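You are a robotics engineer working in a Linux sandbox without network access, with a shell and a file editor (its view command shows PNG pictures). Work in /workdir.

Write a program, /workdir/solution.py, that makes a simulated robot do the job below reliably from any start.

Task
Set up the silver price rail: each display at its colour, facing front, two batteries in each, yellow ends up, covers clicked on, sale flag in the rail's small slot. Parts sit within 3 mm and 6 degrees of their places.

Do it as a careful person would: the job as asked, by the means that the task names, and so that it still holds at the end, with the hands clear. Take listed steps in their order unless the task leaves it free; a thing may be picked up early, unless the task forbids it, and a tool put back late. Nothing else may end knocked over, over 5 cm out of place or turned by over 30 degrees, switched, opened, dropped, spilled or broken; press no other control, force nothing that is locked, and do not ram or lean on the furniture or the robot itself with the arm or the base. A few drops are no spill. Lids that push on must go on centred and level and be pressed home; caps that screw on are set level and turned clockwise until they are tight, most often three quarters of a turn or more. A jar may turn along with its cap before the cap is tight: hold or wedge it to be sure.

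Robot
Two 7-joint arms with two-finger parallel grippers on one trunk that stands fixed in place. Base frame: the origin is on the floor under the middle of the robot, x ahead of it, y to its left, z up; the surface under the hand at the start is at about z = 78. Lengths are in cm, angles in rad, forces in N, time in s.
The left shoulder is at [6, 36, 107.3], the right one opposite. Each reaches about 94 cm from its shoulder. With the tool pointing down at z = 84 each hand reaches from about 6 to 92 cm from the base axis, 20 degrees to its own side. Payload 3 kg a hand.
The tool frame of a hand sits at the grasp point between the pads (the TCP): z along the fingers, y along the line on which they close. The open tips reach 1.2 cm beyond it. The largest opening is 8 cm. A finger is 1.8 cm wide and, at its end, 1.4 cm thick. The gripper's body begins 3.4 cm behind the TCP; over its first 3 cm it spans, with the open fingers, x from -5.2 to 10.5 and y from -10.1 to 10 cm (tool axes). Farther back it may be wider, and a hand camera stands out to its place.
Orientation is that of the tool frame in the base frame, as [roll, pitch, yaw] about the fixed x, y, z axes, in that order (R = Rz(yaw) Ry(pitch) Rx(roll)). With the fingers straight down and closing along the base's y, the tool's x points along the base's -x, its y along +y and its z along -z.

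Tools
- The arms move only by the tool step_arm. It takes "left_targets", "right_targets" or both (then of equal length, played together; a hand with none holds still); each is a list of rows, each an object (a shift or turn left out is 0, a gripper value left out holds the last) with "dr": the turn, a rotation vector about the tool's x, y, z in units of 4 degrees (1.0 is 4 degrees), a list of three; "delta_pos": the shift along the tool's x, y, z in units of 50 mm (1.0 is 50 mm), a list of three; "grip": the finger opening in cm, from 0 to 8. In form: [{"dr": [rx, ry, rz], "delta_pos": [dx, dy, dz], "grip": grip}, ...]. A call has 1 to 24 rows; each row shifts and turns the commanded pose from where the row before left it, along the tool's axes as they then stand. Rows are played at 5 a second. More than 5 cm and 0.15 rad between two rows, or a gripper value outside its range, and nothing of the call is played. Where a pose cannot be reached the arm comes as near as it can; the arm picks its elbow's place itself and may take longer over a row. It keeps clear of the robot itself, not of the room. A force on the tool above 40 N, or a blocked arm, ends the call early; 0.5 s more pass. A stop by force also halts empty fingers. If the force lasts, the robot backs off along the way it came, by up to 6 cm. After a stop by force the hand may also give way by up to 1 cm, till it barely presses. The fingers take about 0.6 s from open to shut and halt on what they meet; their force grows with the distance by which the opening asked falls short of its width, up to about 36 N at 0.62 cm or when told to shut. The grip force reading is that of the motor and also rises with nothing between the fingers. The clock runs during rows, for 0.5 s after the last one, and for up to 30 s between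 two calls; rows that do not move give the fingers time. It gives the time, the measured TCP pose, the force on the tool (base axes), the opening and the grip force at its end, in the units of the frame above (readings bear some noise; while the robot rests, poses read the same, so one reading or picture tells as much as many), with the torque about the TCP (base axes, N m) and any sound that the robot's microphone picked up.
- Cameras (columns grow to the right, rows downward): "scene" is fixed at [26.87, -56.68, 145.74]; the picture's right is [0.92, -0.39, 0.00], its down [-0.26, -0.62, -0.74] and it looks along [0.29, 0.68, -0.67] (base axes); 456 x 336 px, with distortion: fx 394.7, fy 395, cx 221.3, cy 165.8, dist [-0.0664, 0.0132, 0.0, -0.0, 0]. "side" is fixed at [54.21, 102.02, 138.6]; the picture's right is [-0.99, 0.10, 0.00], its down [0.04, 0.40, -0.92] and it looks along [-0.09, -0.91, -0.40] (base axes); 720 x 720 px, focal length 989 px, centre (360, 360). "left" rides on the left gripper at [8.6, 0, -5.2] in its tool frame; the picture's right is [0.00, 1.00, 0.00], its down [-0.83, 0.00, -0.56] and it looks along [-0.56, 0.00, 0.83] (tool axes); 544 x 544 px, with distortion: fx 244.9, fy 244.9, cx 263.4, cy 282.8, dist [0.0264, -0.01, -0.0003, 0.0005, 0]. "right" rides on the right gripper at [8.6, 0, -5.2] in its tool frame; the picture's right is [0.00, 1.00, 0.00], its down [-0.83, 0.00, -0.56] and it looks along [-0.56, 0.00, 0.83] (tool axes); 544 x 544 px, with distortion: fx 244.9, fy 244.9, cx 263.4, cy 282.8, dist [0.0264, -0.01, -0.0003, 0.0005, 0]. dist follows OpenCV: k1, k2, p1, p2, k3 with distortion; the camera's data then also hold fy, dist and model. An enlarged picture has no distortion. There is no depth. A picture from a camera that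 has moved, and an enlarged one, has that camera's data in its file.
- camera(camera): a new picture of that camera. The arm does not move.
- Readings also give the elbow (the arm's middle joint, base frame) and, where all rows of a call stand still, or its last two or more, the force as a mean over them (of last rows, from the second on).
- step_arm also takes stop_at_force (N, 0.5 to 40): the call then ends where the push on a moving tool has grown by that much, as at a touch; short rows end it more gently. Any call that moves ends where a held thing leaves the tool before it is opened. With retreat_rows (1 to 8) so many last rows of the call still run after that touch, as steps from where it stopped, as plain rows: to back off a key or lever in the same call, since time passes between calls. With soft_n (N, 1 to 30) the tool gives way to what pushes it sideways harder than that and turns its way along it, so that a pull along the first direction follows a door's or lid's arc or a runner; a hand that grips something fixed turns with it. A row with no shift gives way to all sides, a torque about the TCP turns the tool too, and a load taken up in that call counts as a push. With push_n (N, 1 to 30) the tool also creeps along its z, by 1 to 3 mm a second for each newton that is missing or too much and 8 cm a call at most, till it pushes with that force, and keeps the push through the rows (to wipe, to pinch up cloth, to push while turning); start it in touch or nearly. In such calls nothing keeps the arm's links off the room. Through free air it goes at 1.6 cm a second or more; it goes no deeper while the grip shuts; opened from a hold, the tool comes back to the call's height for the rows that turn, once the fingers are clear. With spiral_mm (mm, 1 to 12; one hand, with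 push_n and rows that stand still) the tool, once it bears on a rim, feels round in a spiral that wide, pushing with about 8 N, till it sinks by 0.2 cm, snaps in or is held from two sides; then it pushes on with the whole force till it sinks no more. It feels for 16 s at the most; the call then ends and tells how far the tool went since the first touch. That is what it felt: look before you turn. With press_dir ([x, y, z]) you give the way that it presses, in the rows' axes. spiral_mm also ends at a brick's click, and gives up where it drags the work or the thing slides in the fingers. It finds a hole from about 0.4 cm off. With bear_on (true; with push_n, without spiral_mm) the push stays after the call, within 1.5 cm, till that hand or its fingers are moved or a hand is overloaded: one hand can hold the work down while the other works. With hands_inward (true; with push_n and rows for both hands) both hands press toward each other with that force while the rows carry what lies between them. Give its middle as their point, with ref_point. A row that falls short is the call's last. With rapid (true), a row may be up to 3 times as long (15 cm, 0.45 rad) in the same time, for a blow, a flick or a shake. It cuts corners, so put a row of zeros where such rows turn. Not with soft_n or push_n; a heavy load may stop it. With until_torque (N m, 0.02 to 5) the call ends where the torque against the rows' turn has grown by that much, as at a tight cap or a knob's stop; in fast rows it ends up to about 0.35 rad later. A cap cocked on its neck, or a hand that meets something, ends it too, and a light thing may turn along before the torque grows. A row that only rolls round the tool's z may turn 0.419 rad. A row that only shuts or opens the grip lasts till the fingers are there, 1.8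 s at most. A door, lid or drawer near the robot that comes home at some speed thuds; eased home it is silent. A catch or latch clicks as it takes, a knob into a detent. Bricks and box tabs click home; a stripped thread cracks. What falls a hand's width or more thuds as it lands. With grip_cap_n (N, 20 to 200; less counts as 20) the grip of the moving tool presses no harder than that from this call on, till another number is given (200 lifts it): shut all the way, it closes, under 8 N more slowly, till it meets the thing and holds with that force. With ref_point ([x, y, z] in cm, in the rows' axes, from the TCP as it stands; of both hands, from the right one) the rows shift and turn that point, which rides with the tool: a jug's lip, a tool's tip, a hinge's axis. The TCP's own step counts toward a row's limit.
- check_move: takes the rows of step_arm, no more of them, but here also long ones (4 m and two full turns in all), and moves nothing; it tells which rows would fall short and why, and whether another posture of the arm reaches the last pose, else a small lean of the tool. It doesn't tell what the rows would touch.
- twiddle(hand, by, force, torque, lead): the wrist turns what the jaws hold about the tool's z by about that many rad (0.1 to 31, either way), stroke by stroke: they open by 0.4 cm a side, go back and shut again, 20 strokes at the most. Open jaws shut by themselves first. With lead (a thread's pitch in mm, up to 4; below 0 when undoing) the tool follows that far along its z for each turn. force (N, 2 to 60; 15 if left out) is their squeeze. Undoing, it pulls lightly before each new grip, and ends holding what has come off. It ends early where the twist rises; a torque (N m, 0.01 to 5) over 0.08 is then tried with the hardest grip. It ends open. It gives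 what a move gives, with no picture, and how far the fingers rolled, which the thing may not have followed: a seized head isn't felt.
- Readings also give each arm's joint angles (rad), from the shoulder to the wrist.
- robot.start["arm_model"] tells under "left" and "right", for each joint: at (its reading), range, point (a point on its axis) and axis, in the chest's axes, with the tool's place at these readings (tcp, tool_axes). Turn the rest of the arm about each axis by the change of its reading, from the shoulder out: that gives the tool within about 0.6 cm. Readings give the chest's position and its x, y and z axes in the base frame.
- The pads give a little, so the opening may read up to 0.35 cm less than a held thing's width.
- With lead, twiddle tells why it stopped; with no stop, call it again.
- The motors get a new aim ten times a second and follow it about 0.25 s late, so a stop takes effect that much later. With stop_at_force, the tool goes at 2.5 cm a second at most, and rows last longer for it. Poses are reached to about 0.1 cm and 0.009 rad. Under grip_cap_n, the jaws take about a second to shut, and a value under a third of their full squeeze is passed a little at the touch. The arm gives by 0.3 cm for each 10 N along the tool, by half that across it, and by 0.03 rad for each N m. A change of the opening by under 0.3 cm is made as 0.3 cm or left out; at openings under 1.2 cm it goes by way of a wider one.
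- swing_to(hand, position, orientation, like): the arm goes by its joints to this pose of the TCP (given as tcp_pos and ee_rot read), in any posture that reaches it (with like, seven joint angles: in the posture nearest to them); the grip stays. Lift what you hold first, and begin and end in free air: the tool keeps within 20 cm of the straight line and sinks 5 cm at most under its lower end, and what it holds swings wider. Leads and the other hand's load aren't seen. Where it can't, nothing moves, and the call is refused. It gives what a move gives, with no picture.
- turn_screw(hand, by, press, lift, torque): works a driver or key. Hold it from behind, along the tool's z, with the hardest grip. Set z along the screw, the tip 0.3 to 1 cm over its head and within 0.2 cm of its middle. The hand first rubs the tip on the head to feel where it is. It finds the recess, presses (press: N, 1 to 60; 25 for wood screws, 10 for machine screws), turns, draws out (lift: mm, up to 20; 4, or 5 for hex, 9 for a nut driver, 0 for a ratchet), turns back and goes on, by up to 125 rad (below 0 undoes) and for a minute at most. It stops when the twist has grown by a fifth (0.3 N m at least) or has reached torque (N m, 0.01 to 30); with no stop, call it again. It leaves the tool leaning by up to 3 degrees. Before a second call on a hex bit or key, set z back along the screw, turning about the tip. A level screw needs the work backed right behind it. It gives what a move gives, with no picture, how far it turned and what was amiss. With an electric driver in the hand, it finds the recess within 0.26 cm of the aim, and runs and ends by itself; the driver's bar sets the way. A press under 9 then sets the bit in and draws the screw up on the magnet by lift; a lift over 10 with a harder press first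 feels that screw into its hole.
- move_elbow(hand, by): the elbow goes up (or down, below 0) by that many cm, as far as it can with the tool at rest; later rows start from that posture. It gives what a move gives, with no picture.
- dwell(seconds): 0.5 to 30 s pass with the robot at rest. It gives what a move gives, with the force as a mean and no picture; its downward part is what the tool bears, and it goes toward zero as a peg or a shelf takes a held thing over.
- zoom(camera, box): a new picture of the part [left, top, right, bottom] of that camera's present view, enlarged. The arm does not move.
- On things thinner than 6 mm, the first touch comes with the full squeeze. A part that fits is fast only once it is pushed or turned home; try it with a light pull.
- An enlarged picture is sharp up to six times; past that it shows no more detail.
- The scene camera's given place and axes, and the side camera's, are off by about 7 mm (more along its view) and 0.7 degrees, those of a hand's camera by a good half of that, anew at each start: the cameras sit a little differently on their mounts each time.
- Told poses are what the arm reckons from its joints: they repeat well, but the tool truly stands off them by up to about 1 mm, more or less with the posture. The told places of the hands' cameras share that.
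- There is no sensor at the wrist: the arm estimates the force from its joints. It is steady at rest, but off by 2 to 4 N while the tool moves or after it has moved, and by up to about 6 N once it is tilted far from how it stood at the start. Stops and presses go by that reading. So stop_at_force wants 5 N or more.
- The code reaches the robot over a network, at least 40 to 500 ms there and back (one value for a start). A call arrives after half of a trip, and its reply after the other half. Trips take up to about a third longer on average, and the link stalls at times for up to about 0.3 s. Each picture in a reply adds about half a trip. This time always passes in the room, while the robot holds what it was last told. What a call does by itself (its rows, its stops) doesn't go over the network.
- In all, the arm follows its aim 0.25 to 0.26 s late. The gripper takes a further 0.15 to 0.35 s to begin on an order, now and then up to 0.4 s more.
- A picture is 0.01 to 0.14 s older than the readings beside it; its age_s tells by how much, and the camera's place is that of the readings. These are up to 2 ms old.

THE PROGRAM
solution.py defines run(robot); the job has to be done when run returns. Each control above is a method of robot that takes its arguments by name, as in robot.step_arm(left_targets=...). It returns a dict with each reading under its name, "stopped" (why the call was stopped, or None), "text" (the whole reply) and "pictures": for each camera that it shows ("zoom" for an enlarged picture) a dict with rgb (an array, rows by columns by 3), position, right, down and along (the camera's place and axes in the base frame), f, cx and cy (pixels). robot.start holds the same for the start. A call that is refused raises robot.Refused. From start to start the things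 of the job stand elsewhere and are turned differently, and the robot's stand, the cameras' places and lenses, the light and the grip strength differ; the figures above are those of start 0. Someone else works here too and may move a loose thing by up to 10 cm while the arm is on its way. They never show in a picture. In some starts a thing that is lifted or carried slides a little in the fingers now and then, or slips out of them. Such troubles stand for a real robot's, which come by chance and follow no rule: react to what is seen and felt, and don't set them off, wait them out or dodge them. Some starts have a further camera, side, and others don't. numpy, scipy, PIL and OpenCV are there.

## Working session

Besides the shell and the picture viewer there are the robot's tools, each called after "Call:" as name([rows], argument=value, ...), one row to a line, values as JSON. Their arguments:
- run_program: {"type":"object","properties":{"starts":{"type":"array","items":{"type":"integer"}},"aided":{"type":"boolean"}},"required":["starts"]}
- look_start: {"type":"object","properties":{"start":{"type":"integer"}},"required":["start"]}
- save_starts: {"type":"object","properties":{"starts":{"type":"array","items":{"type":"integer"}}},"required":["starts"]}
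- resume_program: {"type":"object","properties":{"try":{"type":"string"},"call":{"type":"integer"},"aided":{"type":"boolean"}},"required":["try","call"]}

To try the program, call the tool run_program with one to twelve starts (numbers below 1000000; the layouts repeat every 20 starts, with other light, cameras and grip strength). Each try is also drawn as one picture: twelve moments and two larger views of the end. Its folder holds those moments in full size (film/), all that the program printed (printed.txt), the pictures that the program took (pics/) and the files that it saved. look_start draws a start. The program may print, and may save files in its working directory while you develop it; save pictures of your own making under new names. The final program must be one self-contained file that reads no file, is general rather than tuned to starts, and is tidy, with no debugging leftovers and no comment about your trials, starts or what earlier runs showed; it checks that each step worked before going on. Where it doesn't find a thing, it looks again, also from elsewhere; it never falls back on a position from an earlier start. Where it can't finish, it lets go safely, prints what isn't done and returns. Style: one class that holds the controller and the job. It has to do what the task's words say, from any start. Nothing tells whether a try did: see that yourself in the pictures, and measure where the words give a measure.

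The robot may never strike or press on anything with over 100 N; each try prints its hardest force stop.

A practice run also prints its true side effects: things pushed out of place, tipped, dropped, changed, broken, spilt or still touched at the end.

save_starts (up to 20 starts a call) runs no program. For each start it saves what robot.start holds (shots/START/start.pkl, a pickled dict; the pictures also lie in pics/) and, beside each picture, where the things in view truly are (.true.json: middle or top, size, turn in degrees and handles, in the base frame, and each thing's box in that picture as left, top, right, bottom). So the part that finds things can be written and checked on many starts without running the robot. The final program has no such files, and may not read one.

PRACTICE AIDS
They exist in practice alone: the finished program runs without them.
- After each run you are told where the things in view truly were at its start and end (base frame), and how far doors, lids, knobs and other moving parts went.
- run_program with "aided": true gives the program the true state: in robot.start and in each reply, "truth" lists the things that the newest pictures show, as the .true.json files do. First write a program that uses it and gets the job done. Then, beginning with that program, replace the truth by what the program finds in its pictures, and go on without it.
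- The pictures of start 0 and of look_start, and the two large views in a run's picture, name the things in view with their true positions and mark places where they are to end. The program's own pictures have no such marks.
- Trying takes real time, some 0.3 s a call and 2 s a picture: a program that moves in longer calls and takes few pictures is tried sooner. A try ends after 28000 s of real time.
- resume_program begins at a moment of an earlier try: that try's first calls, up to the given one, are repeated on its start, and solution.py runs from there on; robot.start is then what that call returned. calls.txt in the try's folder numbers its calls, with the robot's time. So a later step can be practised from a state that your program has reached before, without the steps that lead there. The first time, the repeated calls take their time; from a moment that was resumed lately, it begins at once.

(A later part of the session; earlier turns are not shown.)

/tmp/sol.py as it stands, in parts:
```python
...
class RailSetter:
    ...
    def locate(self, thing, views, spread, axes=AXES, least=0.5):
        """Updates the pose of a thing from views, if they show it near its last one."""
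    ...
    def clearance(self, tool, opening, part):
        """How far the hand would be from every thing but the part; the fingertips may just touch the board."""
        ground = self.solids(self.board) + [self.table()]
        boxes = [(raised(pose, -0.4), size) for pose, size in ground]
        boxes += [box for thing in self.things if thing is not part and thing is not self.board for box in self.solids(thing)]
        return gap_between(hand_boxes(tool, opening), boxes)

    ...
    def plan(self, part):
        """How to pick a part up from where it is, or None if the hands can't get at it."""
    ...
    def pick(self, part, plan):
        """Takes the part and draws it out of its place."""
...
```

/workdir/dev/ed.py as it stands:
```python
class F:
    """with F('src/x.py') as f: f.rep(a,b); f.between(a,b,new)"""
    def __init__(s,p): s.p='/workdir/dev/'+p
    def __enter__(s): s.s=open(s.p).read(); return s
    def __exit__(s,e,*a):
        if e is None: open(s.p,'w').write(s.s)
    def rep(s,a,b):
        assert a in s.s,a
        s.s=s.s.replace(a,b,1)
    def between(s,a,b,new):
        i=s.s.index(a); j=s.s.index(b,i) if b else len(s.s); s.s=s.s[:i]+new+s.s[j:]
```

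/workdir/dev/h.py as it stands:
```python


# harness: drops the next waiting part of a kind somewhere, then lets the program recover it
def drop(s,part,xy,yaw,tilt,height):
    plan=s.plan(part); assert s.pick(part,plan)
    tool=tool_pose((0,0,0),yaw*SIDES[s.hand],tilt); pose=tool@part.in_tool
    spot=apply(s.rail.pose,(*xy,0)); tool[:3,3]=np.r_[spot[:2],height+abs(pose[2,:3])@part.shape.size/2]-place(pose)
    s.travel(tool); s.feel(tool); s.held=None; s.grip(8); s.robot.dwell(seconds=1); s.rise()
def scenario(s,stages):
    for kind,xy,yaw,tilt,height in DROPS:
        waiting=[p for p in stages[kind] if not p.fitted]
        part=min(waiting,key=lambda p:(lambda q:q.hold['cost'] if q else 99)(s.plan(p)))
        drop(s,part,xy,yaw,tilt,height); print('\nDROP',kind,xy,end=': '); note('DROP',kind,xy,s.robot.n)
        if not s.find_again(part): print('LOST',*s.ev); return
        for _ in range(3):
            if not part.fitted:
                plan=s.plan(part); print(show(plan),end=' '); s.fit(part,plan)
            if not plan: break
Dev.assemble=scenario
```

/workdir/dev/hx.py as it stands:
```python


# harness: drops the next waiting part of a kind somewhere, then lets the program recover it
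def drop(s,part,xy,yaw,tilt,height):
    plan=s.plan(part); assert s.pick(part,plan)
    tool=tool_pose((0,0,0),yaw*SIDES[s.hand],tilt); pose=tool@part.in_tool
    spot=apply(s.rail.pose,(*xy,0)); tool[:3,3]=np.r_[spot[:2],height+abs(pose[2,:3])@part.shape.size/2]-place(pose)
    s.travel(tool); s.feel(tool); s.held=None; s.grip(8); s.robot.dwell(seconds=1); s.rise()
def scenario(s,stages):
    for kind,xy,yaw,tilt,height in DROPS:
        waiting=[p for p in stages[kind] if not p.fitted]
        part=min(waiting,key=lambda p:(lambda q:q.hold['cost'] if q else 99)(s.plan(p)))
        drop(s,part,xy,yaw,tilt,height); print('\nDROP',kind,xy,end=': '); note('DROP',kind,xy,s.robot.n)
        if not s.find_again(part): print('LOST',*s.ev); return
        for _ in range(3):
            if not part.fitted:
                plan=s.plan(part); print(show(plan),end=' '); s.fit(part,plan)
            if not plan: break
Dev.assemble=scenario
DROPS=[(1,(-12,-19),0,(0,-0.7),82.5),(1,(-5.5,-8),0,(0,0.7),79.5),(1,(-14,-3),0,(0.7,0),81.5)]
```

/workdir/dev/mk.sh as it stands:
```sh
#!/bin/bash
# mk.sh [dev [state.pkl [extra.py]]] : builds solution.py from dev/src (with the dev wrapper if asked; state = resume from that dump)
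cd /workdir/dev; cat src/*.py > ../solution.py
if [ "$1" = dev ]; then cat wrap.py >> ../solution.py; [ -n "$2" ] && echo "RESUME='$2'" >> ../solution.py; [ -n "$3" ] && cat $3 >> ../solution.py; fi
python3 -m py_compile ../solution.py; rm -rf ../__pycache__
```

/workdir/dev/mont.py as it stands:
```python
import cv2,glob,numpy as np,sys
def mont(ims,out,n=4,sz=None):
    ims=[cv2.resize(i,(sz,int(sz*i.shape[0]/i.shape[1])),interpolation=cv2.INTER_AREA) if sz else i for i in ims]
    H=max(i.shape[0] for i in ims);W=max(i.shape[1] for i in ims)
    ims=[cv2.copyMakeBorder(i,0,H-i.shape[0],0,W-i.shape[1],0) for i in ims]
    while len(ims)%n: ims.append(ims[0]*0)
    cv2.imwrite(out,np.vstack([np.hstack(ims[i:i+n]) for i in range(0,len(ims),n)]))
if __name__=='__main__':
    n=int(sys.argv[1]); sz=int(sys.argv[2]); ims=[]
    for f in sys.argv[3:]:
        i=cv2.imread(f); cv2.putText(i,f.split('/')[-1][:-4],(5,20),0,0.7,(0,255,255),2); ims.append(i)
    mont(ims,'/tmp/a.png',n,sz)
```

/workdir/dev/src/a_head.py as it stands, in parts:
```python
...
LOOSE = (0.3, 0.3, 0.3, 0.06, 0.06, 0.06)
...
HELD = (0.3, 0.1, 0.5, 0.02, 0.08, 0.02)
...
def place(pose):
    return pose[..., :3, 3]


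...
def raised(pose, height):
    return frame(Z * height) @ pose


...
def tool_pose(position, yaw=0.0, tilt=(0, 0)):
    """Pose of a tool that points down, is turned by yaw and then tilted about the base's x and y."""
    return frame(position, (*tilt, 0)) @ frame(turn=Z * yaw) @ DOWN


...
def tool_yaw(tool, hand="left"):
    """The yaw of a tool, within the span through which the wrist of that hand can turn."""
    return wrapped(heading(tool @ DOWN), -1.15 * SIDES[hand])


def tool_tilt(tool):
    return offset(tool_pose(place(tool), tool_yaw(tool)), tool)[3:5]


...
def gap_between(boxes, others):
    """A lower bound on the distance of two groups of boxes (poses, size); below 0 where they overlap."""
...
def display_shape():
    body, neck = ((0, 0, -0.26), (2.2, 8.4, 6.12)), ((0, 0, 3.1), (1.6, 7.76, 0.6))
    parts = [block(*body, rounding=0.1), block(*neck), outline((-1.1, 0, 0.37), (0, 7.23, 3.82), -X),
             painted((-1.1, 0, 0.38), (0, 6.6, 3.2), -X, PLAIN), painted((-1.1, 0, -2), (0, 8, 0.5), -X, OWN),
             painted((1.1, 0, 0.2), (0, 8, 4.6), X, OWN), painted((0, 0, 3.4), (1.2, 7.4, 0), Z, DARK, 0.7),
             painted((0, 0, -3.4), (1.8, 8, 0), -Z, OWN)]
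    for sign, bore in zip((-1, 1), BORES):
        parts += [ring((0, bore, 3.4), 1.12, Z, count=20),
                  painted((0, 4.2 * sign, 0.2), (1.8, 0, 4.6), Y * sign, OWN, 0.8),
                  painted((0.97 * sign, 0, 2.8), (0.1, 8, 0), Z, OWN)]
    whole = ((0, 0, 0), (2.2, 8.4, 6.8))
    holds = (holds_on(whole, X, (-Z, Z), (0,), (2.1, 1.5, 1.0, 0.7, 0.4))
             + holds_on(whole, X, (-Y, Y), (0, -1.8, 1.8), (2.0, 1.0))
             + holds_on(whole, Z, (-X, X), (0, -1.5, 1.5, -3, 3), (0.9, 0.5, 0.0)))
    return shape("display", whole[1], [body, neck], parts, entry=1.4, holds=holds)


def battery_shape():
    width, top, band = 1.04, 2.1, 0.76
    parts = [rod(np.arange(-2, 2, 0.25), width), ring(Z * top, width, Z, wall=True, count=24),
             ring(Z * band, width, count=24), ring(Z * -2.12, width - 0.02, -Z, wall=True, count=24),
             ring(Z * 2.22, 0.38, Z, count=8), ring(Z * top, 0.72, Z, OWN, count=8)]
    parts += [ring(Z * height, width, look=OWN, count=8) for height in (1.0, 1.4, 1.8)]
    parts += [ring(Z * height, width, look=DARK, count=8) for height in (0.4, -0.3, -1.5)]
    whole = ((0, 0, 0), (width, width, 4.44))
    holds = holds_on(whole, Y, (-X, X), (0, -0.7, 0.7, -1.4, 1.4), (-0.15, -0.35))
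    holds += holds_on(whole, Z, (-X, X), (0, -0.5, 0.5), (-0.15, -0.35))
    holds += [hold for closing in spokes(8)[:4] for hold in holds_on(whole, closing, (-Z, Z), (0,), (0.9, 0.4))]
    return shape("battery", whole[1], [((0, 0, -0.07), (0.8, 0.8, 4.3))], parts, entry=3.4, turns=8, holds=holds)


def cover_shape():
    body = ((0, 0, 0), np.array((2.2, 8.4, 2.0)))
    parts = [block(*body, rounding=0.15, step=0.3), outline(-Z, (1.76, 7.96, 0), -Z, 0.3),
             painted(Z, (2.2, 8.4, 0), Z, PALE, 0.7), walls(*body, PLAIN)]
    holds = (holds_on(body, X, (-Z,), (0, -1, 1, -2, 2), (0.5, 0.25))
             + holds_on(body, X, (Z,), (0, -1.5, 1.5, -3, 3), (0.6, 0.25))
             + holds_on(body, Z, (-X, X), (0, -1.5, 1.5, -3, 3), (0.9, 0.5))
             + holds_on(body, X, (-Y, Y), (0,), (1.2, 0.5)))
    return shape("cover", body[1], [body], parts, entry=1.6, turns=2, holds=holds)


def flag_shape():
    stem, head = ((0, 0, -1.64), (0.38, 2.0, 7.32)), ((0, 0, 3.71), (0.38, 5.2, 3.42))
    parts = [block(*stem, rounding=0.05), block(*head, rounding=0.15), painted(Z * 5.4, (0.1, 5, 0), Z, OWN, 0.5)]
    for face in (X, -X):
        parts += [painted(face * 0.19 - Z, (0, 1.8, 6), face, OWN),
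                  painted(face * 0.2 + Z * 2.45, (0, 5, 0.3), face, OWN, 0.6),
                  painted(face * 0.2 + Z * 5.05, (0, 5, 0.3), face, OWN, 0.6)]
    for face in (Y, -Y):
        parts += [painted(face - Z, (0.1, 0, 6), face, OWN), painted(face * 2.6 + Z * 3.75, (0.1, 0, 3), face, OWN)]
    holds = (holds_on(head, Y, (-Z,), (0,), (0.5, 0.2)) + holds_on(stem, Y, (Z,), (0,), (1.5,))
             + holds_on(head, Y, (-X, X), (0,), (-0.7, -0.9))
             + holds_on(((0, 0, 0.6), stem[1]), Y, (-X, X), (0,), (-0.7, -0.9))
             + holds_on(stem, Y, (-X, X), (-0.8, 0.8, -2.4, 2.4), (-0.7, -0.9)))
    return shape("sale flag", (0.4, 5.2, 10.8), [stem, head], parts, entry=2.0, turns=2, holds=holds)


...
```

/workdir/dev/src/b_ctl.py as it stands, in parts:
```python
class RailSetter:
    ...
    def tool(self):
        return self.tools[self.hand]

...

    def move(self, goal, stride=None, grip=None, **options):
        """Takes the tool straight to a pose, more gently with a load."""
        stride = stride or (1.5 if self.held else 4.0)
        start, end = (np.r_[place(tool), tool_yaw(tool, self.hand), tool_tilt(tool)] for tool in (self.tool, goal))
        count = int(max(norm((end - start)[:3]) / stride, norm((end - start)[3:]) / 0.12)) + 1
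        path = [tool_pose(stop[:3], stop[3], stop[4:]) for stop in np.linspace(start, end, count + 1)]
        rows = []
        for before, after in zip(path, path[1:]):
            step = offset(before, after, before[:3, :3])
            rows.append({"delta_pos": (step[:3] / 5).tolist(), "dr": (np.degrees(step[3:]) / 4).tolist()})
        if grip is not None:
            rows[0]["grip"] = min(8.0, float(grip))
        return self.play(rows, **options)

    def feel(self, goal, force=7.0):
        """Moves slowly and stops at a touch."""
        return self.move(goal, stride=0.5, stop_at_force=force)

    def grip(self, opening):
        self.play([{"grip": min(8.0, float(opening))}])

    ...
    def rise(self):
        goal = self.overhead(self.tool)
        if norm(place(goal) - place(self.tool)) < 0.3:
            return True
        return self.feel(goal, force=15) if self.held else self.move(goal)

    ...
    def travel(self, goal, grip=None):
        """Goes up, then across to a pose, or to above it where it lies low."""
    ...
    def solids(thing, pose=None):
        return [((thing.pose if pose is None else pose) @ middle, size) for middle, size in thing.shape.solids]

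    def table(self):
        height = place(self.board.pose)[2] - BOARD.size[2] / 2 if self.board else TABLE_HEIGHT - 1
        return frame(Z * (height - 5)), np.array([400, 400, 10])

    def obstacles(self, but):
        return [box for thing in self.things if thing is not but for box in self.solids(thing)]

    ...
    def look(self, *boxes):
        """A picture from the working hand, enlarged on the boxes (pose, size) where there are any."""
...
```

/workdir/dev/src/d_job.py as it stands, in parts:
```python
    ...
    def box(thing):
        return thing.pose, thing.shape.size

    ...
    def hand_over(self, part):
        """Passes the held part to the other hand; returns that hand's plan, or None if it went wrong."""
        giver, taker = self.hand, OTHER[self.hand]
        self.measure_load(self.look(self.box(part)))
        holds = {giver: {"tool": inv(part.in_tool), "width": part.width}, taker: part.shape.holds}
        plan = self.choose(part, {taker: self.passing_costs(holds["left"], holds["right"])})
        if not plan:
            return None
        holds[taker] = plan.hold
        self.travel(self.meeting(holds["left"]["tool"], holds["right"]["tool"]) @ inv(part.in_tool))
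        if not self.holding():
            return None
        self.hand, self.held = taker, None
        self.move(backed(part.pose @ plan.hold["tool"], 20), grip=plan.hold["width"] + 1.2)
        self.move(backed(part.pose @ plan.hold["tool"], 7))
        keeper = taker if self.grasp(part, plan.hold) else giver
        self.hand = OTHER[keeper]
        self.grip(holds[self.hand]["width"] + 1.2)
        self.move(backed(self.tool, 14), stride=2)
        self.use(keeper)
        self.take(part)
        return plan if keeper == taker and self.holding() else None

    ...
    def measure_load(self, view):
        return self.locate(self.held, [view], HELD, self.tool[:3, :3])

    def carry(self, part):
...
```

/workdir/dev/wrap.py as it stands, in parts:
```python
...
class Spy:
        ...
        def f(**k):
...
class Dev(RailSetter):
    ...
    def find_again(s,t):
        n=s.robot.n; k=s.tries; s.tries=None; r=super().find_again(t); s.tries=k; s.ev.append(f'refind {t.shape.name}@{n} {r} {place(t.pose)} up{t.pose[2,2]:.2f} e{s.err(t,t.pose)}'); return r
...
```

Call:
resume_program(try="021_start3", call=108, aided=true)

```text
start 3: the program ran to its end; ended at 585 s after 208 calls; force stops 3, the hardest at 40 N; side effects: none; picture: runs/027_start3/film.png
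truly, at the start (base frame, cm): price display middle [48.5, 4.1, 82.0], turned -90.0 degrees; battery middle [48.0, -16.0, 81.9], turned -90.0 degrees; battery middle [48.0, -20.5, 81.9], turned -90.0 degrees; price display middle [48.5, -7.3, 82.0], turned -90.0 degrees; battery middle [48.0, -25.0, 81.9], turned -90.0 degrees; battery middle [43.0, -16.0, 81.9], turned -90.0 degrees; price display middle [48.5, 15.5, 82.0], turned -90.0 degrees; battery middle [43.0, -20.5, 81.9], turned -90.0 degrees; battery middle [43.0, -25.0, 81.9], turned -90.0 degrees; sale flag middle [56.8, -23.5, 83.6], turned -90.0 degrees; battery cover middle [44.1, 1.8, 80.4], turned 104.0 degrees; battery cover middle [44.2, -9.9, 80.4], turned 87.0 degrees; battery cover middle [42.5, 15.5, 80.4], turned -90.0 degrees; spray bottle trigger middle [84.8, 2.0, 100.5], turned to -0.0 degrees (shut 0.0, open 20.0); delivery note middle [69.4, -20.0, 78.0], turned -95.0 degrees; crumpled paper middle [68.1, -5.6, 79.6]
truly, at the end (base frame, cm): price display middle [57.4, 12.8, 84.4], turned -89.0 degrees; battery middle [57.4, 10.7, 86.6], turned -146.0 degrees; battery middle [57.6, 0.8, 86.6], turned -56.0 degrees; price display middle [57.5, 2.8, 84.4], turned -89.0 degrees; battery middle [48.3, -25.8, 81.9], turned -90.0 degrees; battery middle [57.4, 14.7, 86.6], turned -55.0 degrees; price display middle [57.6, -7.2, 84.4], turned -89.0 degrees; battery middle [43.2, -21.4, 81.9], turned -90.0 degrees; battery middle [43.3, -25.9, 81.9], turned -90.0 degrees; sale flag middle [56.9, -24.2, 83.6], turned -89.0 degrees; battery cover middle [44.3, 1.0, 80.4], turned 107.0 degrees; battery cover middle [44.2, -11.0, 80.4], turned 91.0 degrees; battery cover middle [42.3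, 14.6, 80.4], turned -89.0 degrees
truly, parts that move: spray bottle trigger turns from 0 (shut) to 20 (open) degrees: -0 at the start, -0 to -0 on the way, -0 at the end; right bench drawer slides from 0 (shut) to 380 (open) mm: 0 at the start, 0 to 0 on the way, 0 at the end

DROP 1 (-12, -19): r passes 1 at [-0.67  0.   -1.4 ] way [1. 0. 0.] cl [0. 1. 0.] c 1.4 bL1 dwell@11 refind battery@12 True [ 44.08 -17.82  81.66] up-0.01 e[ 0.08  0.08 -0.04  0.   90.38 90.  ] STOP@30  stop); the commanded pose is now the measured one pass@31 ok swing_to@46; 
DROP 1 (-5.5, -8): r passes 2 at [-0.67  0.    1.4 ] way [1. 0. 0.] cl [-0. -1. -0.] c 1.4 bR1 dwell@71 refind battery@72 True [ 66.01 -16.21  78.53] up-0.02 e[ 0.11 -0.01 -0.07  0.   91.17 90.  ] STOP@90  stop); the commanded pose is now the measured one pass@93 ok pass@106 ok; 
DROP 1 (-14, -3): l passes 2 at [-0.67  0.    0.  ] way [1. 0. 0.] cl [0. 0. 1.] c 0.0 bL1 STOP@142  stop); the commanded pose is now the measured one dwell@144 refind battery@145 True [45.02 -4.89 79.87] up-0.01 e[ 0.02  0.11 -0.03  0.   90.79 90.  ] pass@165 ok pass@178 ok; The price rail is set up.
real 781 cpu 52 pics 58
```

```bash
cd /workdir/runs/027_start3; grep -E "step (2[7-9]|3[0-1]|8[7-9]|9[0-2]|14[0-3]) " log.txt | cut -c1-200; echo; grep -E "step (33|34|35|45|47|9[4-9]|10[0-9]|11[0-9]) |swing" log.txt | awk '{print}' | sed -E 's/F \[[^]]*\]//' | cut -c1-130
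```

```text
  step 27 r 2 [45.28, -17.9, 83.92] F [0.3, 0.0, 1.1] w 3.0 q [ 0.   0.2  0.4  2.6 -0.2  0.4 -2.6]  
  step 29 r 4 [45.46, -17.94, 82.43] F [-2.2, 0.5, 4.5] w 3.0 q [ 0.   0.2  0.4  2.6 -0.2  0.3 -2.6]  
  step 30 r 1 [45.41, -17.95, 82.59] F [0.0, 0.4, 1.9] w 0.9 q [ 0.   0.2  0.4  2.6 -0.2  0.3 -2.6] ght hand): the force on the tool passed its limit  
  step 31 r 18 [45.45, -17.88, 91.48] F [-1.9, 1.3, -0.9] w 0.9 q [-0.  -0.1  0.4  2.6  0.   0.6 -2.7]  
  step 88 r 3 [67.12, -16.66, 80.84] F [-1.2, -0.8, 1.1] w 3.0 q [-0.1  0.7  0.5  1.8 -0.5  0.7 -2.1]  
  step 90 r 4 [67.13, -16.69, 79.27] F [0.4, 0.0, 0.6] w 3.0 q [-0.1  0.8  0.4  1.8 -0.5  0.7 -2.1] ght hand): the force on the tool passed its limit  
  step 91 r 1 [67.13, -16.7, 79.27] F [0.4, -0.2, 0.3] w 0.92 q [-0.1  0.8  0.4  1.8 -0.5  0.7 -2.1]  
  step 92 r 24 [67.17, -16.76, 90.97] F [0.3, 1.8, -1.4] w 0.92 q [-0.2  0.5  0.6  1.8 -0.4  0.9 -2.2]  
  step 140 r 7 [43.57, -11.52, 94.63] F [-0.3, 1.1, -0.2] w 1.05 q [ 0.5 -0.1 -0.   2.6  1.2  0.7 -0.6]  
  step 141 r 24 [43.61, -4.04, 85.66] F [-2.6, 0.4, 0.3] w 1.05 q [ 0.5  0.2  0.1  2.5  1.6  0.5 -0.8]  
  step 142 r 3 [43.55, -3.17, 84.66] F [-3.1, 2.8, -0.3] w 1.05 q [ 0.6  0.3  0.1  2.4  1.6  0.5 -0.8] ght hand): the force on the tool passed its limit  
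  step 143 r 1 [43.49, -2.45, 85.3] F [-3.6, 13.1, 15.1] w 7.73 q [ 0.6  0.2  0.1  2.4  1.6  0.5 -0.8]  

  step 33 r 15 [50.26, -4.95, 102.95]  w 0.9 q [ 0.1 -0.1  0.4  2.4  1.1  0.8 -1.9]  
  step 34 l 15 [50.31, 11.75, 118.17]  w 2.29 q [ 1.7 -1.  -1.1  2.3 -0.3  0.9 -0.8]  
  step 35 l 4 [50.31, 2.37, 109.27]  w 2.29 q [ 2.  -0.9 -1.4  2.4 -0.4  0.5 -0.8]  
  step 45 l 23 [49.93, 30.01, 109.98]  w 1.05 q [ 1.4 -0.7 -1.   2.3 -0.6  1.3 -0.9]  
  call 46 swing_to [ 0.5  -0.36 -0.34  2.36 -0.13  1.12 -1.33] None
  step 47 l 15 [57.48, 18.54, 93.78]  w 1.05 q [ 0.5  0.2 -0.2  2.2  0.   0.7  0.3]  
FIT END True 1 ['dwell@11', 'refind battery@12 True [ 44.08 -17.82  81.66] up-0.01 e[ 0.08  0.08 -0.04  0.   90.38 90.  ]', 'STOP@
  step 95 r 16 [50.3, -4.98, 103.16]  w 0.92 q [-0.5 -0.1  0.9  2.4  1.2  0.8 -1.9]  
  step 96 l 15 [50.29, 11.88, 118.86]  w 2.27 q [ 0.6 -0.3 -0.3  2.3  0.8  1.1 -1.6]  
  step 97 l 4 [50.34, 2.79, 109.82]  w 2.27 q [ 0.7 -0.1 -0.2  2.3  1.   0.8 -1.7]  
  step 99 l 2 [50.37, -0.68, 106.3]  w 2.27 q [ 0.7 -0.  -0.1  2.3  1.1  0.7 -1.8]  
  step 101 l 5 [50.42, -2.23, 104.73]  w 2.27 q [ 0.7  0.  -0.1  2.2  1.1  0.7 -1.8]  
  step 102 l 1 [50.4, -2.25, 104.75]  w 0.94 q [ 0.7  0.  -0.1  2.2  1.1  0.7 -1.8]  
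  step 103 r 1 [50.29, -4.97, 103.13]  w 2.12 q [-0.5 -0.1  0.9  2.4  1.2  0.8 -1.9]  
  step 104 r 7 [50.18, -14.84, 113.08]  w 2.12 q [-0.6 -0.4  0.7  2.3  1.1  1.3 -1.9]  
  step 105 r 1 [50.19, -14.83, 113.04]  w 2.12 q [-0.6 -0.4  0.7  2.3  1.1  1.3 -1.9]  
  step 106 r 15 [36.01, -46.08, 110.08]  w 2.12 q [-1.1 -1.   0.6  2.7  0.5  1.4 -0.8]  
  step 108 l 7 [50.28, -1.67, 103.7]  w 0.94 q [ 0.6  0.2 -0.2  2.3  1.9  1.3 -2.5]  
  step 109 r 14 [50.21, -24.71, 103.55]  w 2.12 q [-0.9  0.1  0.7  2.4  1.3  1.6 -0.9]  
  step 110 r 4 [50.25, -11.8, 103.54]  w 2.12 q [-0.7  0.1  0.8  2.5  1.6  1.4 -1. ]  
  step 112 r 2 [50.12, -7.44, 103.04]  w 2.12 q [-0.7  0.3  0.9  2.4  1.7  1.4 -1. ]  
  step 114 r 6 [50.23, -4.72, 103.26]  w 2.12 q [-0.6  0.3  0.9  2.4  1.7  1.3 -1. ]  
  step 115 r 1 [50.23, -4.67, 103.28]  w 1.03 q [-0.6  0.3  0.9  2.4  1.7  1.3 -1. ]  
  step 116 l 1 [50.24, -1.71, 103.71]  w 2.14 q [ 0.6  0.2 -0.2  2.3  1.9  1.3 -2.5]  
  step 117 l 8 [50.16, 12.4, 103.79]  w 2.14 q [ 0.4  0.1 -0.3  2.5  1.6  1.5 -2.5]  
  step 118 l 1 [50.16, 12.35, 103.78]  w 2.14 q [ 0.4  0.1 -0.3  2.5  1.6  1.5 -2.5]  
  step 119 l 19 [35.89, 46.05, 109.99]  w 2.14 q [-0.3 -0.8  0.   2.7  0.   1.2 -0.3]  
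```

View /workdir/runs/027_start3/film.png

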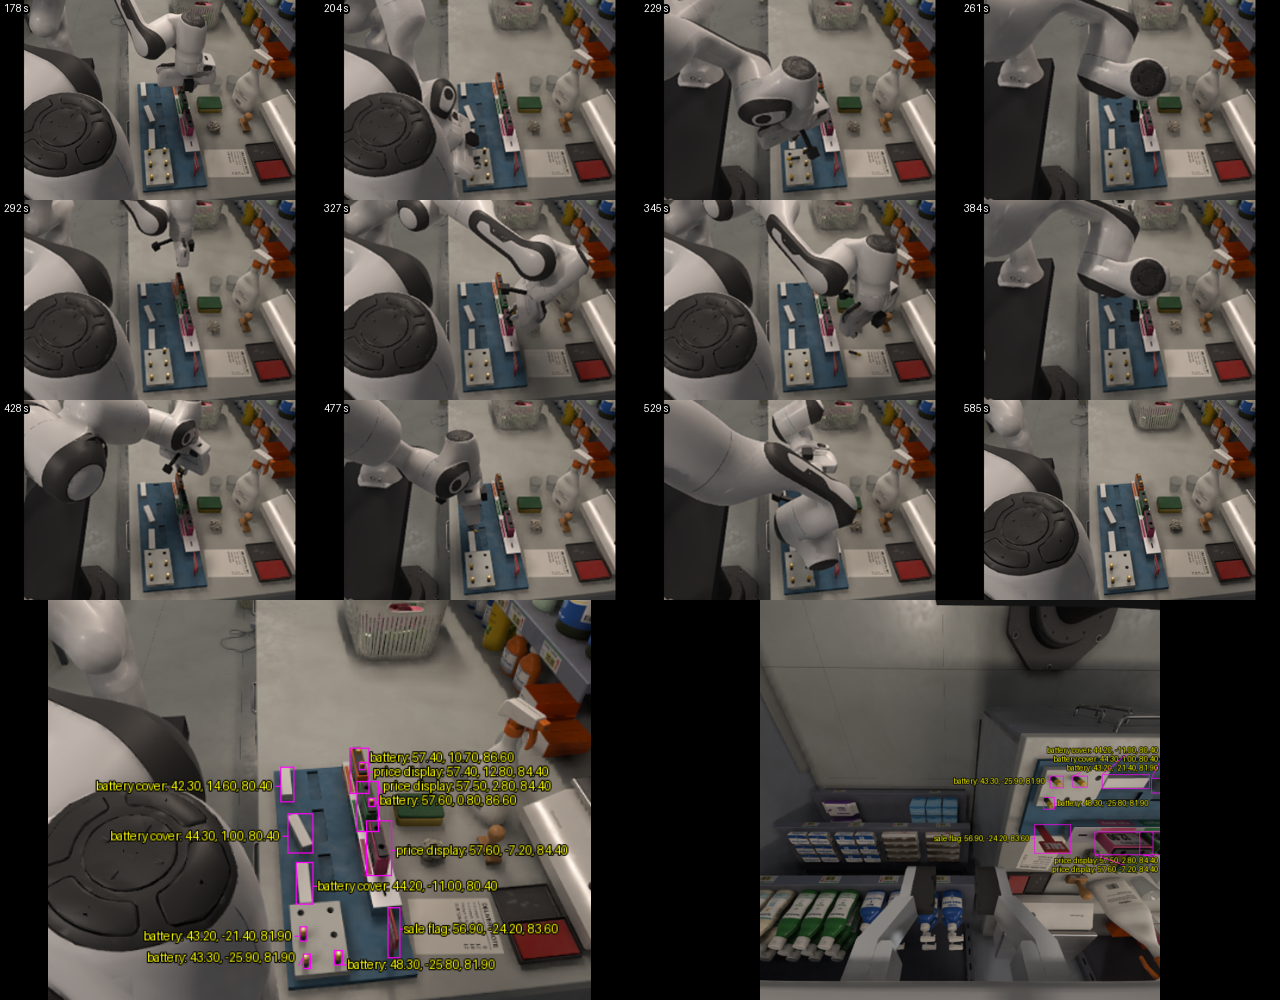

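```bash
cd /workdir/dev; python3 - <<'EOF'
from ed import F
with F('src/b_ctl.py') as f:
    f.between('    def move(self','        rows = []','''    def move(self, goal, stride=None, grip=None, easing=(), **options):
        """Takes the tool straight to a pose, more gently with a load; extra rows end the easing distances before it."""
        stride = stride or (1.5 if self.held else 4.0)
        start, end = (np.r_[place(tool), tool_yaw(tool, self.hand), tool_tilt(tool)] for tool in (self.tool, goal))
        length, turn = norm((end - start)[:3]), norm((end - start)[3:])
        shares = np.linspace(0, 1, int(max(length / stride, turn / 0.12)) + 2)
        shares = np.union1d(shares, [1 - distance / length for distance in easing if distance < length])
        path = [tool_pose(stop[:3], stop[3], stop[4:]) for stop in start + np.outer(shares, end - start)]
''')
    f.between('    def feel(self','    def grip(self','''    def feel(self, goal):
        """Moves slowly, at the end more so, and stops at a touch."""
        return self.move(goal, stride=0.5, easing=(0.3, 0.2, 0.1), stop_at_force=7)

''')
    f.rep('''self.feel(goal, force=15) if self.held''','''self.move(goal, stop_at_force=15) if self.held''')
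with F('src/a_head.py') as f:
    f.rep('(-0.15, -0.35))','(-0.3, -0.45))'); f.rep('(-0.15, -0.35))','(-0.3, -0.45))')
    f.s=f.s.replace('(-0.7, -0.9)','(-0.85, -0.95)')
    f.rep('(0.9, 0.5, 0.0)','(0.8, 0.4, 0.0)'); f.rep('(0.9, 0.5))','(0.8, 0.4))')
with F('h.py') as f:
    f.rep('''    s.travel(tool); s.feel(tool)''','''    while s.clearance(tool,8,part)<0.5 or gap_between(s.solids(part,tool@part.in_tool),s.obstacles(part))<0.1: tool=raised(tool,0.2)
    s.travel(tool); s.feel(tool)''')
    f.rep("s.robot.dwell(seconds=1); ","")
EOF
cat h.py > hx.py; echo "DROPS=[(0,(-8,14),-1.57,(0,-0.5),79.5),(0,(-10,4),-1.3,(0,0.6),79.5)]" >> hx.py
./mk.sh dev /workdir/runs/021_start3/state_24.pkl hx.py
```

```text
(no output)
```

Call:
resume_program(try="021_start3", call=60, aided=true)

```text
start 3: the program ran to its end; ended at 133 s after 7 calls; force stops 0; side effects: none; picture: runs/028_start3/film.png
truly, at the start (base frame, cm): price display middle [48.5, 4.1, 82.0], turned -90.0 degrees; battery middle [48.0, -16.0, 81.9], turned -90.0 degrees; battery middle [48.0, -20.5, 81.9], turned -90.0 degrees; price display middle [48.5, -7.3, 82.0], turned -90.0 degrees; battery middle [48.0, -25.0, 81.9], turned -90.0 degrees; battery middle [43.0, -16.0, 81.9], turned -90.0 degrees; price display middle [48.5, 15.5, 82.0], turned -90.0 degrees; battery middle [43.0, -20.5, 81.9], turned -90.0 degrees; battery middle [43.0, -25.0, 81.9], turned -90.0 degrees; sale flag middle [56.8, -23.5, 83.6], turned -90.0 degrees; battery cover middle [44.1, 1.8, 80.4], turned 104.0 degrees; battery cover middle [44.2, -9.9, 80.4], turned 87.0 degrees; battery cover middle [42.5, 15.5, 80.4], turned -90.0 degrees; spray bottle trigger middle [84.8, 2.0,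 100.5], turned to -0.0 degrees (shut 0.0, open 20.0); delivery note middle [69.4, -20.0, 78.0], turned -95.0 degrees; crumpled paper middle [68.1, -5.6, 79.6]
truly, at the end (base frame, cm): price display middle [48.5, 4.1, 82.0], turned -90.0 degrees; battery middle [48.0, -16.0, 81.9], turned -90.0 degrees; battery middle [48.0, -20.5, 81.9], turned -90.0 degrees; price display middle [48.5, -7.3, 82.0], turned -90.0 degrees; battery middle [48.0, -25.0, 81.9], turned -90.0 degrees; battery middle [43.0, -16.0, 81.9], turned -90.0 degrees; price display middle [57.5, -6.5, 84.4], turned -90.0 degrees; battery middle [43.0, -20.5, 81.9], turned -90.0 degrees; battery middle [43.0, -25.0, 81.9], turned -90.0 degrees; sale flag middle [56.8, -23.5, 83.6], turned -90.0 degrees; battery cover middle [44.1, 1.8, 80.4], turned 104.0 degrees; battery cover middle [44.2, -9.9, 80.4], turned 87.0 degrees; battery cover middle [42.5, 15.5, 80.4], turned -90.0 degrees
truly, parts that move: spray bottle trigger turns from 0 (shut) to 20 (open) degrees: -0 at the start, -0 to -0 on the way, -0 at the end
Stopped: . Not fitted: display, display, display, sale flag, battery, battery, battery, battery, battery, battery, cover, cover, cover.
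LIMIT@1 (row 10: the arm would meet the other ar LIMIT@2 (row 1: the arm would meet the other arm nofit dis M0 0.26 nograsp@3 real 20 cpu 1 pics 1
```

Call:
resume_program(try="021_start3", call=24, aided=true)

```text
start 3: the program ran to its end; ended at 53 s after 9 calls; force stops 0; side effects: none; picture: runs/029_start3/film.png
truly, at the start (base frame, cm): price display middle [48.5, 4.1, 82.0], turned -90.0 degrees; battery middle [48.0, -16.0, 81.9], turned -90.0 degrees; battery middle [48.0, -20.5, 81.9], turned -90.0 degrees; price display middle [48.5, -7.3, 82.0], turned -90.0 degrees; battery middle [48.0, -25.0, 81.9], turned -90.0 degrees; battery middle [43.0, -16.0, 81.9], turned -90.0 degrees; price display middle [48.5, 15.5, 82.0], turned -90.0 degrees; battery middle [43.0, -20.5, 81.9], turned -90.0 degrees; battery middle [43.0, -25.0, 81.9], turned -90.0 degrees; sale flag middle [56.8, -23.5, 83.6], turned -90.0 degrees; battery cover middle [44.1, 1.8, 80.4], turned 104.0 degrees; battery cover middle [44.2, -9.9, 80.4], turned 87.0 degrees; battery cover middle [42.5, 15.5, 80.4], turned -90.0 degrees; spray bottle trigger middle [84.8, 2.0, 100.5], turned to -0.0 degrees (shut 0.0, open 20.0); delivery note middle [69.4, -20.0, 78.0], turned -95.0 degrees; crumpled paper middle [68.1, -5.6, 79.6]
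truly, at the end (base frame, cm): price display middle [48.5, 4.1, 82.0], turned -90.0 degrees; battery middle [48.0, -16.0, 81.9], turned -90.0 degrees; battery middle [48.0, -20.5, 81.9], turned -90.0 degrees; price display middle [48.5, -7.3, 82.0], turned -90.0 degrees; battery middle [48.0, -25.0, 81.9], turned -90.0 degrees; battery middle [43.0, -16.0, 81.9], turned -90.0 degrees; price display middle [48.5, 15.4, 82.0], turned -90.0 degrees; battery middle [43.0, -20.5, 81.9], turned -90.0 degrees; battery middle [43.0, -25.0, 81.9], turned -90.0 degrees; sale flag middle [56.8, -23.5, 83.6], turned -90.0 degrees; battery cover middle [44.1, 1.8, 80.4], turned 104.0 degrees; battery cover middle [44.2, -9.9, 80.4], turned 87.0 degrees; battery cover middle [42.5, 15.5, 80.4], turned -90.0 degrees
truly, parts that move: spray bottle trigger turns from 0 (shut) to 20 (open) degrees: -0 at the start, -0 to -0 on the way, -0 at the end
Stopped: . Not fitted: display, display, display, sale flag, battery, battery, battery, battery, battery, battery, cover, cover, cover.
SLIP@7 z87.98 real 24 cpu 1 pics 2
```

```bash
cd /workdir/dev; python3 - <<'EOF'
from ed import F
with F('h.py') as f:
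    f.rep('''    plan=s.plan(part); assert s.pick(part,plan)
''','''    while not s.pick(part,s.plan(part)): s.rise(); assert s.find_again(part)
''')
EOF
cat h.py > hx.py; echo "DROPS=[(0,(-8,14),-1.57,(0,-0.5),79.5),(0,(-10,4),-1.3,(0,0.6),79.5)]" >> hx.py
./mk.sh dev /workdir/runs/021_start3/state_60.pkl hx.py
```

```text
(no output)
```

Call:
resume_program(try="021_start3", call=60, aided=true)

```text
start 3: the program ran to its end; ended at 333 s after 102 calls; force stops 0; side effects: none; picture: runs/030_start3/film.png
truly, at the start (base frame, cm): price display middle [48.5, 4.1, 82.0], turned -90.0 degrees; battery middle [48.0, -16.0, 81.9], turned -90.0 degrees; battery middle [48.0, -20.5, 81.9], turned -90.0 degrees; price display middle [48.5, -7.3, 82.0], turned -90.0 degrees; battery middle [48.0, -25.0, 81.9], turned -90.0 degrees; battery middle [43.0, -16.0, 81.9], turned -90.0 degrees; price display middle [48.5, 15.5, 82.0], turned -90.0 degrees; battery middle [43.0, -20.5, 81.9], turned -90.0 degrees; battery middle [43.0, -25.0, 81.9], turned -90.0 degrees; sale flag middle [56.8, -23.5, 83.6], turned -90.0 degrees; battery cover middle [44.1, 1.8, 80.4], turned 104.0 degrees; battery cover middle [44.2, -9.9, 80.4], turned 87.0 degrees; battery cover middle [42.5, 15.5, 80.4], turned -90.0 degrees; spray bottle trigger middle [84.8, 2.0, 100.5], turned to -0.0 degrees (shut 0.0, open 20.0); delivery note middle [69.4, -20.0, 78.0], turned -95.0 degrees; crumpled paper middle [68.1, -5.6, 79.6]
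truly, at the end (base frame, cm): price display middle [46.8, 14.9, 80.5], turned -90.0 degrees; battery middle [48.0, -16.0, 81.9], turned -90.0 degrees; battery middle [48.0, -20.5, 81.9], turned -90.0 degrees; price display middle [57.5, 3.5, 84.4], turned -90.0 degrees; battery middle [48.0, -25.0, 81.9], turned -90.0 degrees; battery middle [43.0, -16.0, 81.9], turned -90.0 degrees; price display middle [57.5, -6.5, 84.4], turned -90.0 degrees; battery middle [43.0, -20.5, 81.9], turned -90.0 degrees; battery middle [43.0, -25.0, 81.9], turned -90.0 degrees; sale flag middle [56.8, -23.5, 83.6], turned -90.0 degrees; battery cover middle [44.1, 1.8, 80.4], turned 104.0 degrees; battery cover middle [44.2, -9.9, 80.4], turned 87.0 degrees; battery cover middle [42.1, 15.5, 80.4], turned -93.0 degrees
truly, parts that move: spray bottle trigger turns from 0 (shut) to 20 (open) degrees: -0 at the start, -0 to -0 on the way, -0 at the end; right bench drawer slides from 0 (shut) to 380 (open) mm: 0 at the start, 0 to 0 on the way, 0 at the end

DROP 0 (-8, 14): None dL0 not yet refind display@12 True [46.93 14.9  80.5 ] up0.01 e[ 0.13 -0.   -0.   -0.1  89.68 90.  ] NOPLAN refind display@22 True [46.89 14.89 80.49] up-0.01 e[ 0.09 -0.01 -0.01 -0.09 90.81 90.  ]; 
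DROP 0 (-10, 4): l passes 2 at [-1.1  3.   0. ] way [1. 0. 0.] cl [0. 0. 1.] c 5.4 dL1 refind display@44 True [49.99  5.84 80.49] up-0.02 e[ 0.09  0.04 -0.01 -0.07 91.13 90.  ] pass@61 ok slid 0.8 pass@74 ok; The price rail is set up.
real 413 cpu 37 pics 32
```

```bash
cd /workdir/runs/030_start3; grep -E "  M|NEXT" log.txt | cut -c1-170; python3 ../../dev/mont.py 5 340 $(ls pics/*.png | grep -v 000_ | sed -n '8,9p;21,33p')
```

```text
   M0 display  [2] r 0.93 moved [ 0.04 -0.04 -0.01  0.18  0.07 -0.13] err [ 0.08  0.03 -0.04  0.11  0.14  0.  ] 
   M1 display  [4] r 0.93 moved [-0.    0.02 -0.01 -0.02  0.04 -0.03] err [ 0.08  0.05 -0.05  0.08  0.12  0.  ] 
   M2 display  [18, 20, 22] r 0.77 moved [ 0.04 -0.   -0.04  0.32 -0.54  0.17] err [ 0.13 -0.   -0.   -0.1  89.68 90.  ] 
   M3 cover  [14, 16] r 0.88 moved [ 0.05 -0.01 -0.2  -1.35 -3.53  0.28] err [0.04 0.01 0.03 0.36 1.3  0.  ] 
   M4 display  [28, 30, 32] r 0.80 moved [ 0.03 -0.02 -0.05 -0.   -0.44 -0.  ] err [ 0.09 -0.01 -0.01 -0.09 90.81 90.  ] 
   M5 display  [34] r 0.90 moved [ 0.05 -0.05  0.   -0.06 -0.19  0.03] err [ 0.09  0.03 -0.06  0.1   0.06  0.  ] 
   M6 display  [36] r 0.90 moved [-0.03  0.   -0.01 -0.01  0.07 -0.02] err [ 0.06  0.03 -0.07  0.08  0.1   0.  ] 
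   M7 display  [50, 52, 54] r 0.73 moved [-0.02 -0.01 -0.02 -0.81  2.7  -0.28] err [ 0.09  0.04 -0.01 -0.07 91.13 90.  ] 
   M8 display  [56] r 0.84 moved [-0.01  0.06  0.06  0.48 -0.63  0.14] err [ 0.08  0.1   0.05  0.44 90.42 90.  ] 
   M9 display  [58] r 0.82 moved [ 0.03 -0.02 -0.09 -0.34  0.21  0.26] err [ 0.11  0.08 -0.04  0.4  90.69 90.  ] 
   M10 display HELD [62] r 0.84 moved [-0.13  0.07  0.05 -0.83 -0.3   0.32] err [ 0.06 -0.08 -0.08 -0.29 90.06 90.  ] [-3.12  0.06  1.29]
NEXT r passes 1 at [ 0.  -2.2 -1.8] way [0. 1. 0.] cl [-1. -0. -0.] c 1.8
   M11 display  [66] r 0.72 moved [-0.12  0.22 -0.07  0.15  0.69  0.08] err [  0.06   0.14  -0.09 -44.92  90.77  90.  ] 
   M12 display  [68] r 0.75 moved [-0.    0.02  0.    0.03  0.03  0.24] err [  0.05   0.15  -0.08 -44.65  90.8   90.  ] 
   M13 display HELD [75] r 0.56 moved [-0.02 -0.03 -0.77  0.04 -0.66 -0.11] err [  0.09  -0.41   0.44 -44.98  90.2   90.  ] [-1.86 -0.01  1.41]
NEXT l passes 0 at [0.  0.  1.3] way [-0. -0. -1.] cl [1. 0. 0.] c 0.0
   M14 display  [79] r 0.77 moved [ 0.11  0.32 -0.57 -0.27 -0.1   0.29] err [ 0.06 -0.07 -0.02 -0.05 45.   45.  ] 
   M15 display  [81] r 0.84 moved [-0.02  0.08  0.    0.11  0.16 -0.09] err [ 0.14  0.01 -0.02 -0.08 44.9  45.  ] 
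   M16 display HELD [89] r 0.79 moved [-0.02  0.04  0.07  0.12 -0.01  0.21] err [ 0.05 -0.02 -0.09 -0.1   0.11  0.  ] [0.03 0.05 1.3 ]
   M17 rail  [89] r 0.70 moved [ 0.05 -0.01 -0.   -0.01 -0.02  0.04] err [ 0.1  -0.02 -0.09  0.22  0.02  0.  ] 
   M18 display HELD [93] r 0.78 moved [ 0.    0.   -0.   -0.04 -0.01 -0.04] err [ 0.02  0.03 -0.11  0.4   0.12  0.  ] [0.04 0.05 1.3 ]
   M19 rail  [89, 93] r 0.70 moved [-0.01  0.01  0.01 -0.02 -0.01 -0.03] err [ 0.09 -0.01 -0.08  0.18  0.02  0.  ] 
   M20 display HELD [95] r 0.78 moved [ 0.01 -0.   -0.    0.01  0.    0.  ] err [ 0.03 -0.01 -0.08  0.41  0.11  0.  ] [0.05 0.05 1.29]
   M21 rail  [89, 95] r 0.69 moved [-0.    0.    0.01 -0.01 -0.01  0.01] err [ 0.09 -0.01 -0.07  0.19  0.02  0.  ] 
   M22 display HELD [97] r 0.79 moved [ 0.01  0.   -0.    0.02  0.01 -0.02] err [ 0.1   0.01 -0.07  0.45  0.02  0.  ] [0.05 0.05 1.29]
   M23 display  [100] r 0.92 moved [-0.    0.02 -0.04  0.02  0.04 -0.27] err [ 0.08  0.01 -0.11 -0.08  0.05  0.  ] 
```

View /tmp/a.png

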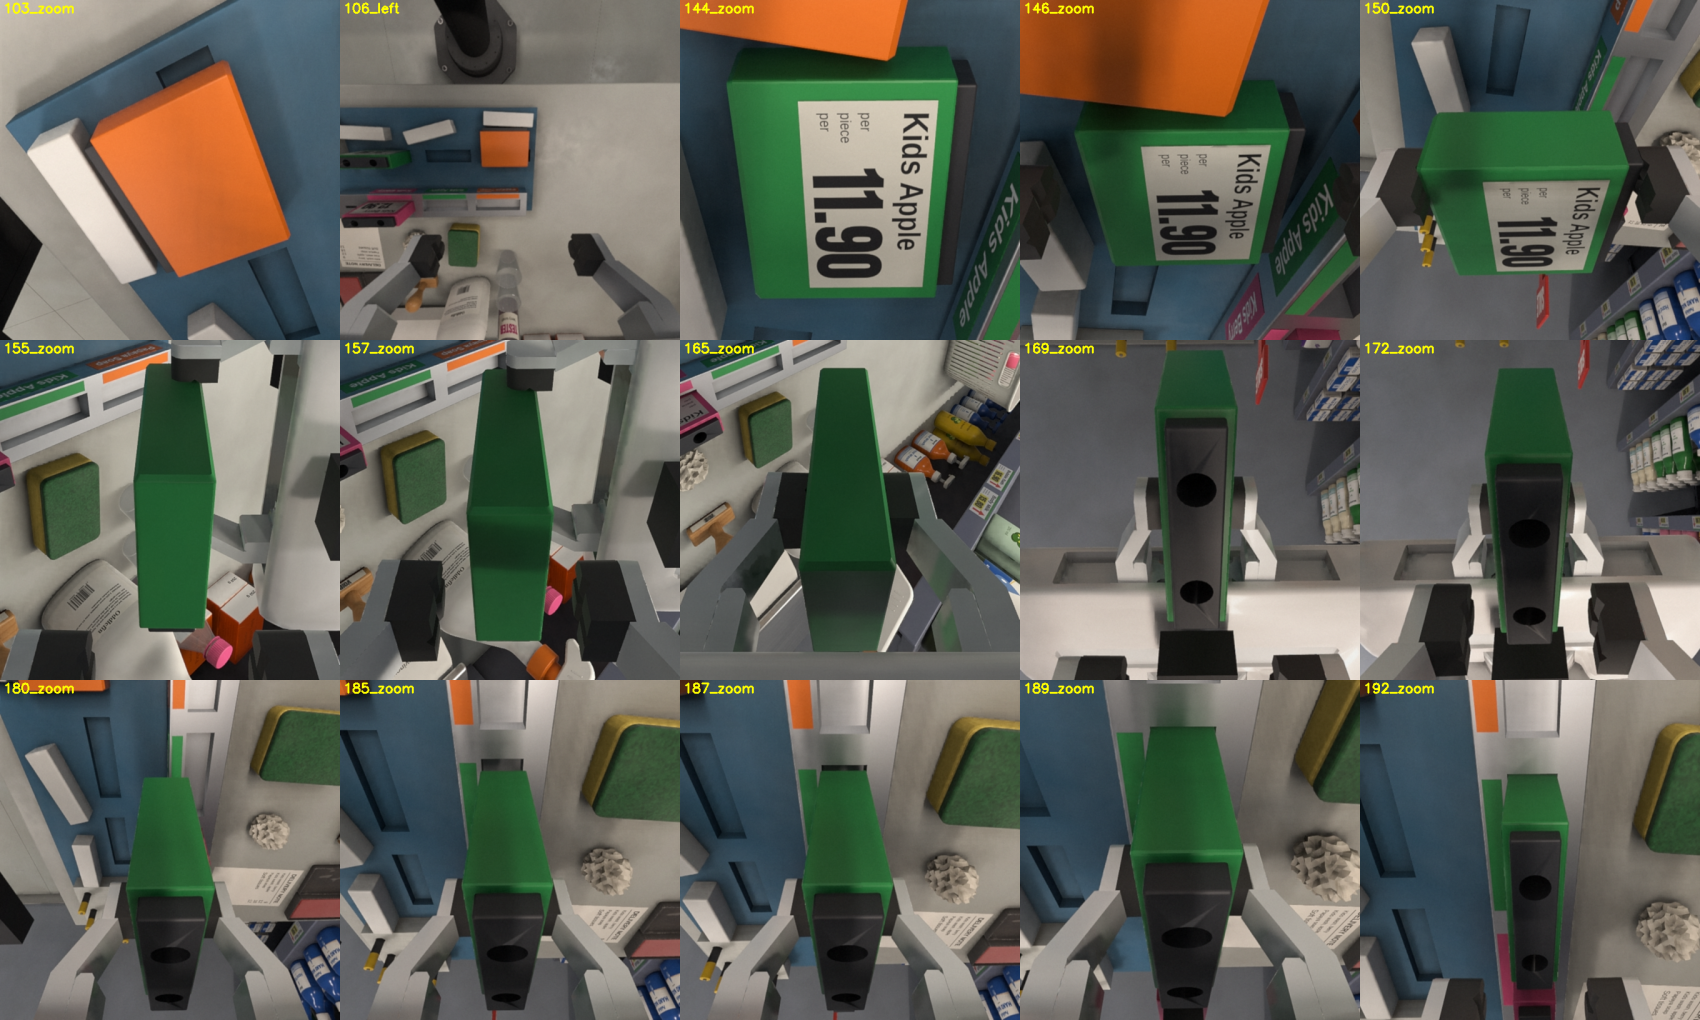

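```bash
cd /workdir/dev; python3 - <<'EOF'
from ed import F
with F('src/d_job.py') as f:
    f.rep('''        self.measure_load(self.look(self.box(part)))
        holds = {giver''','''        self.locate(part, [self.look(self.box(part))], LOOSE, least=0.68)
        holds = {giver''')
    f.rep('''        return self.locate(self.held, [view], HELD, self.tool[:3, :3])
''','''        """Measures how the part sits in the fingers, where it may have slid."""
        return any(self.locate(self.held, [view], scale * np.array(HELD), self.tool[:3, :3], least)
                   for scale, least in ((1, 0.62), (2.5, 0.62), (1, 0.5)))
''')
EOF
./mk.sh dev
```

```text
(no output)
```

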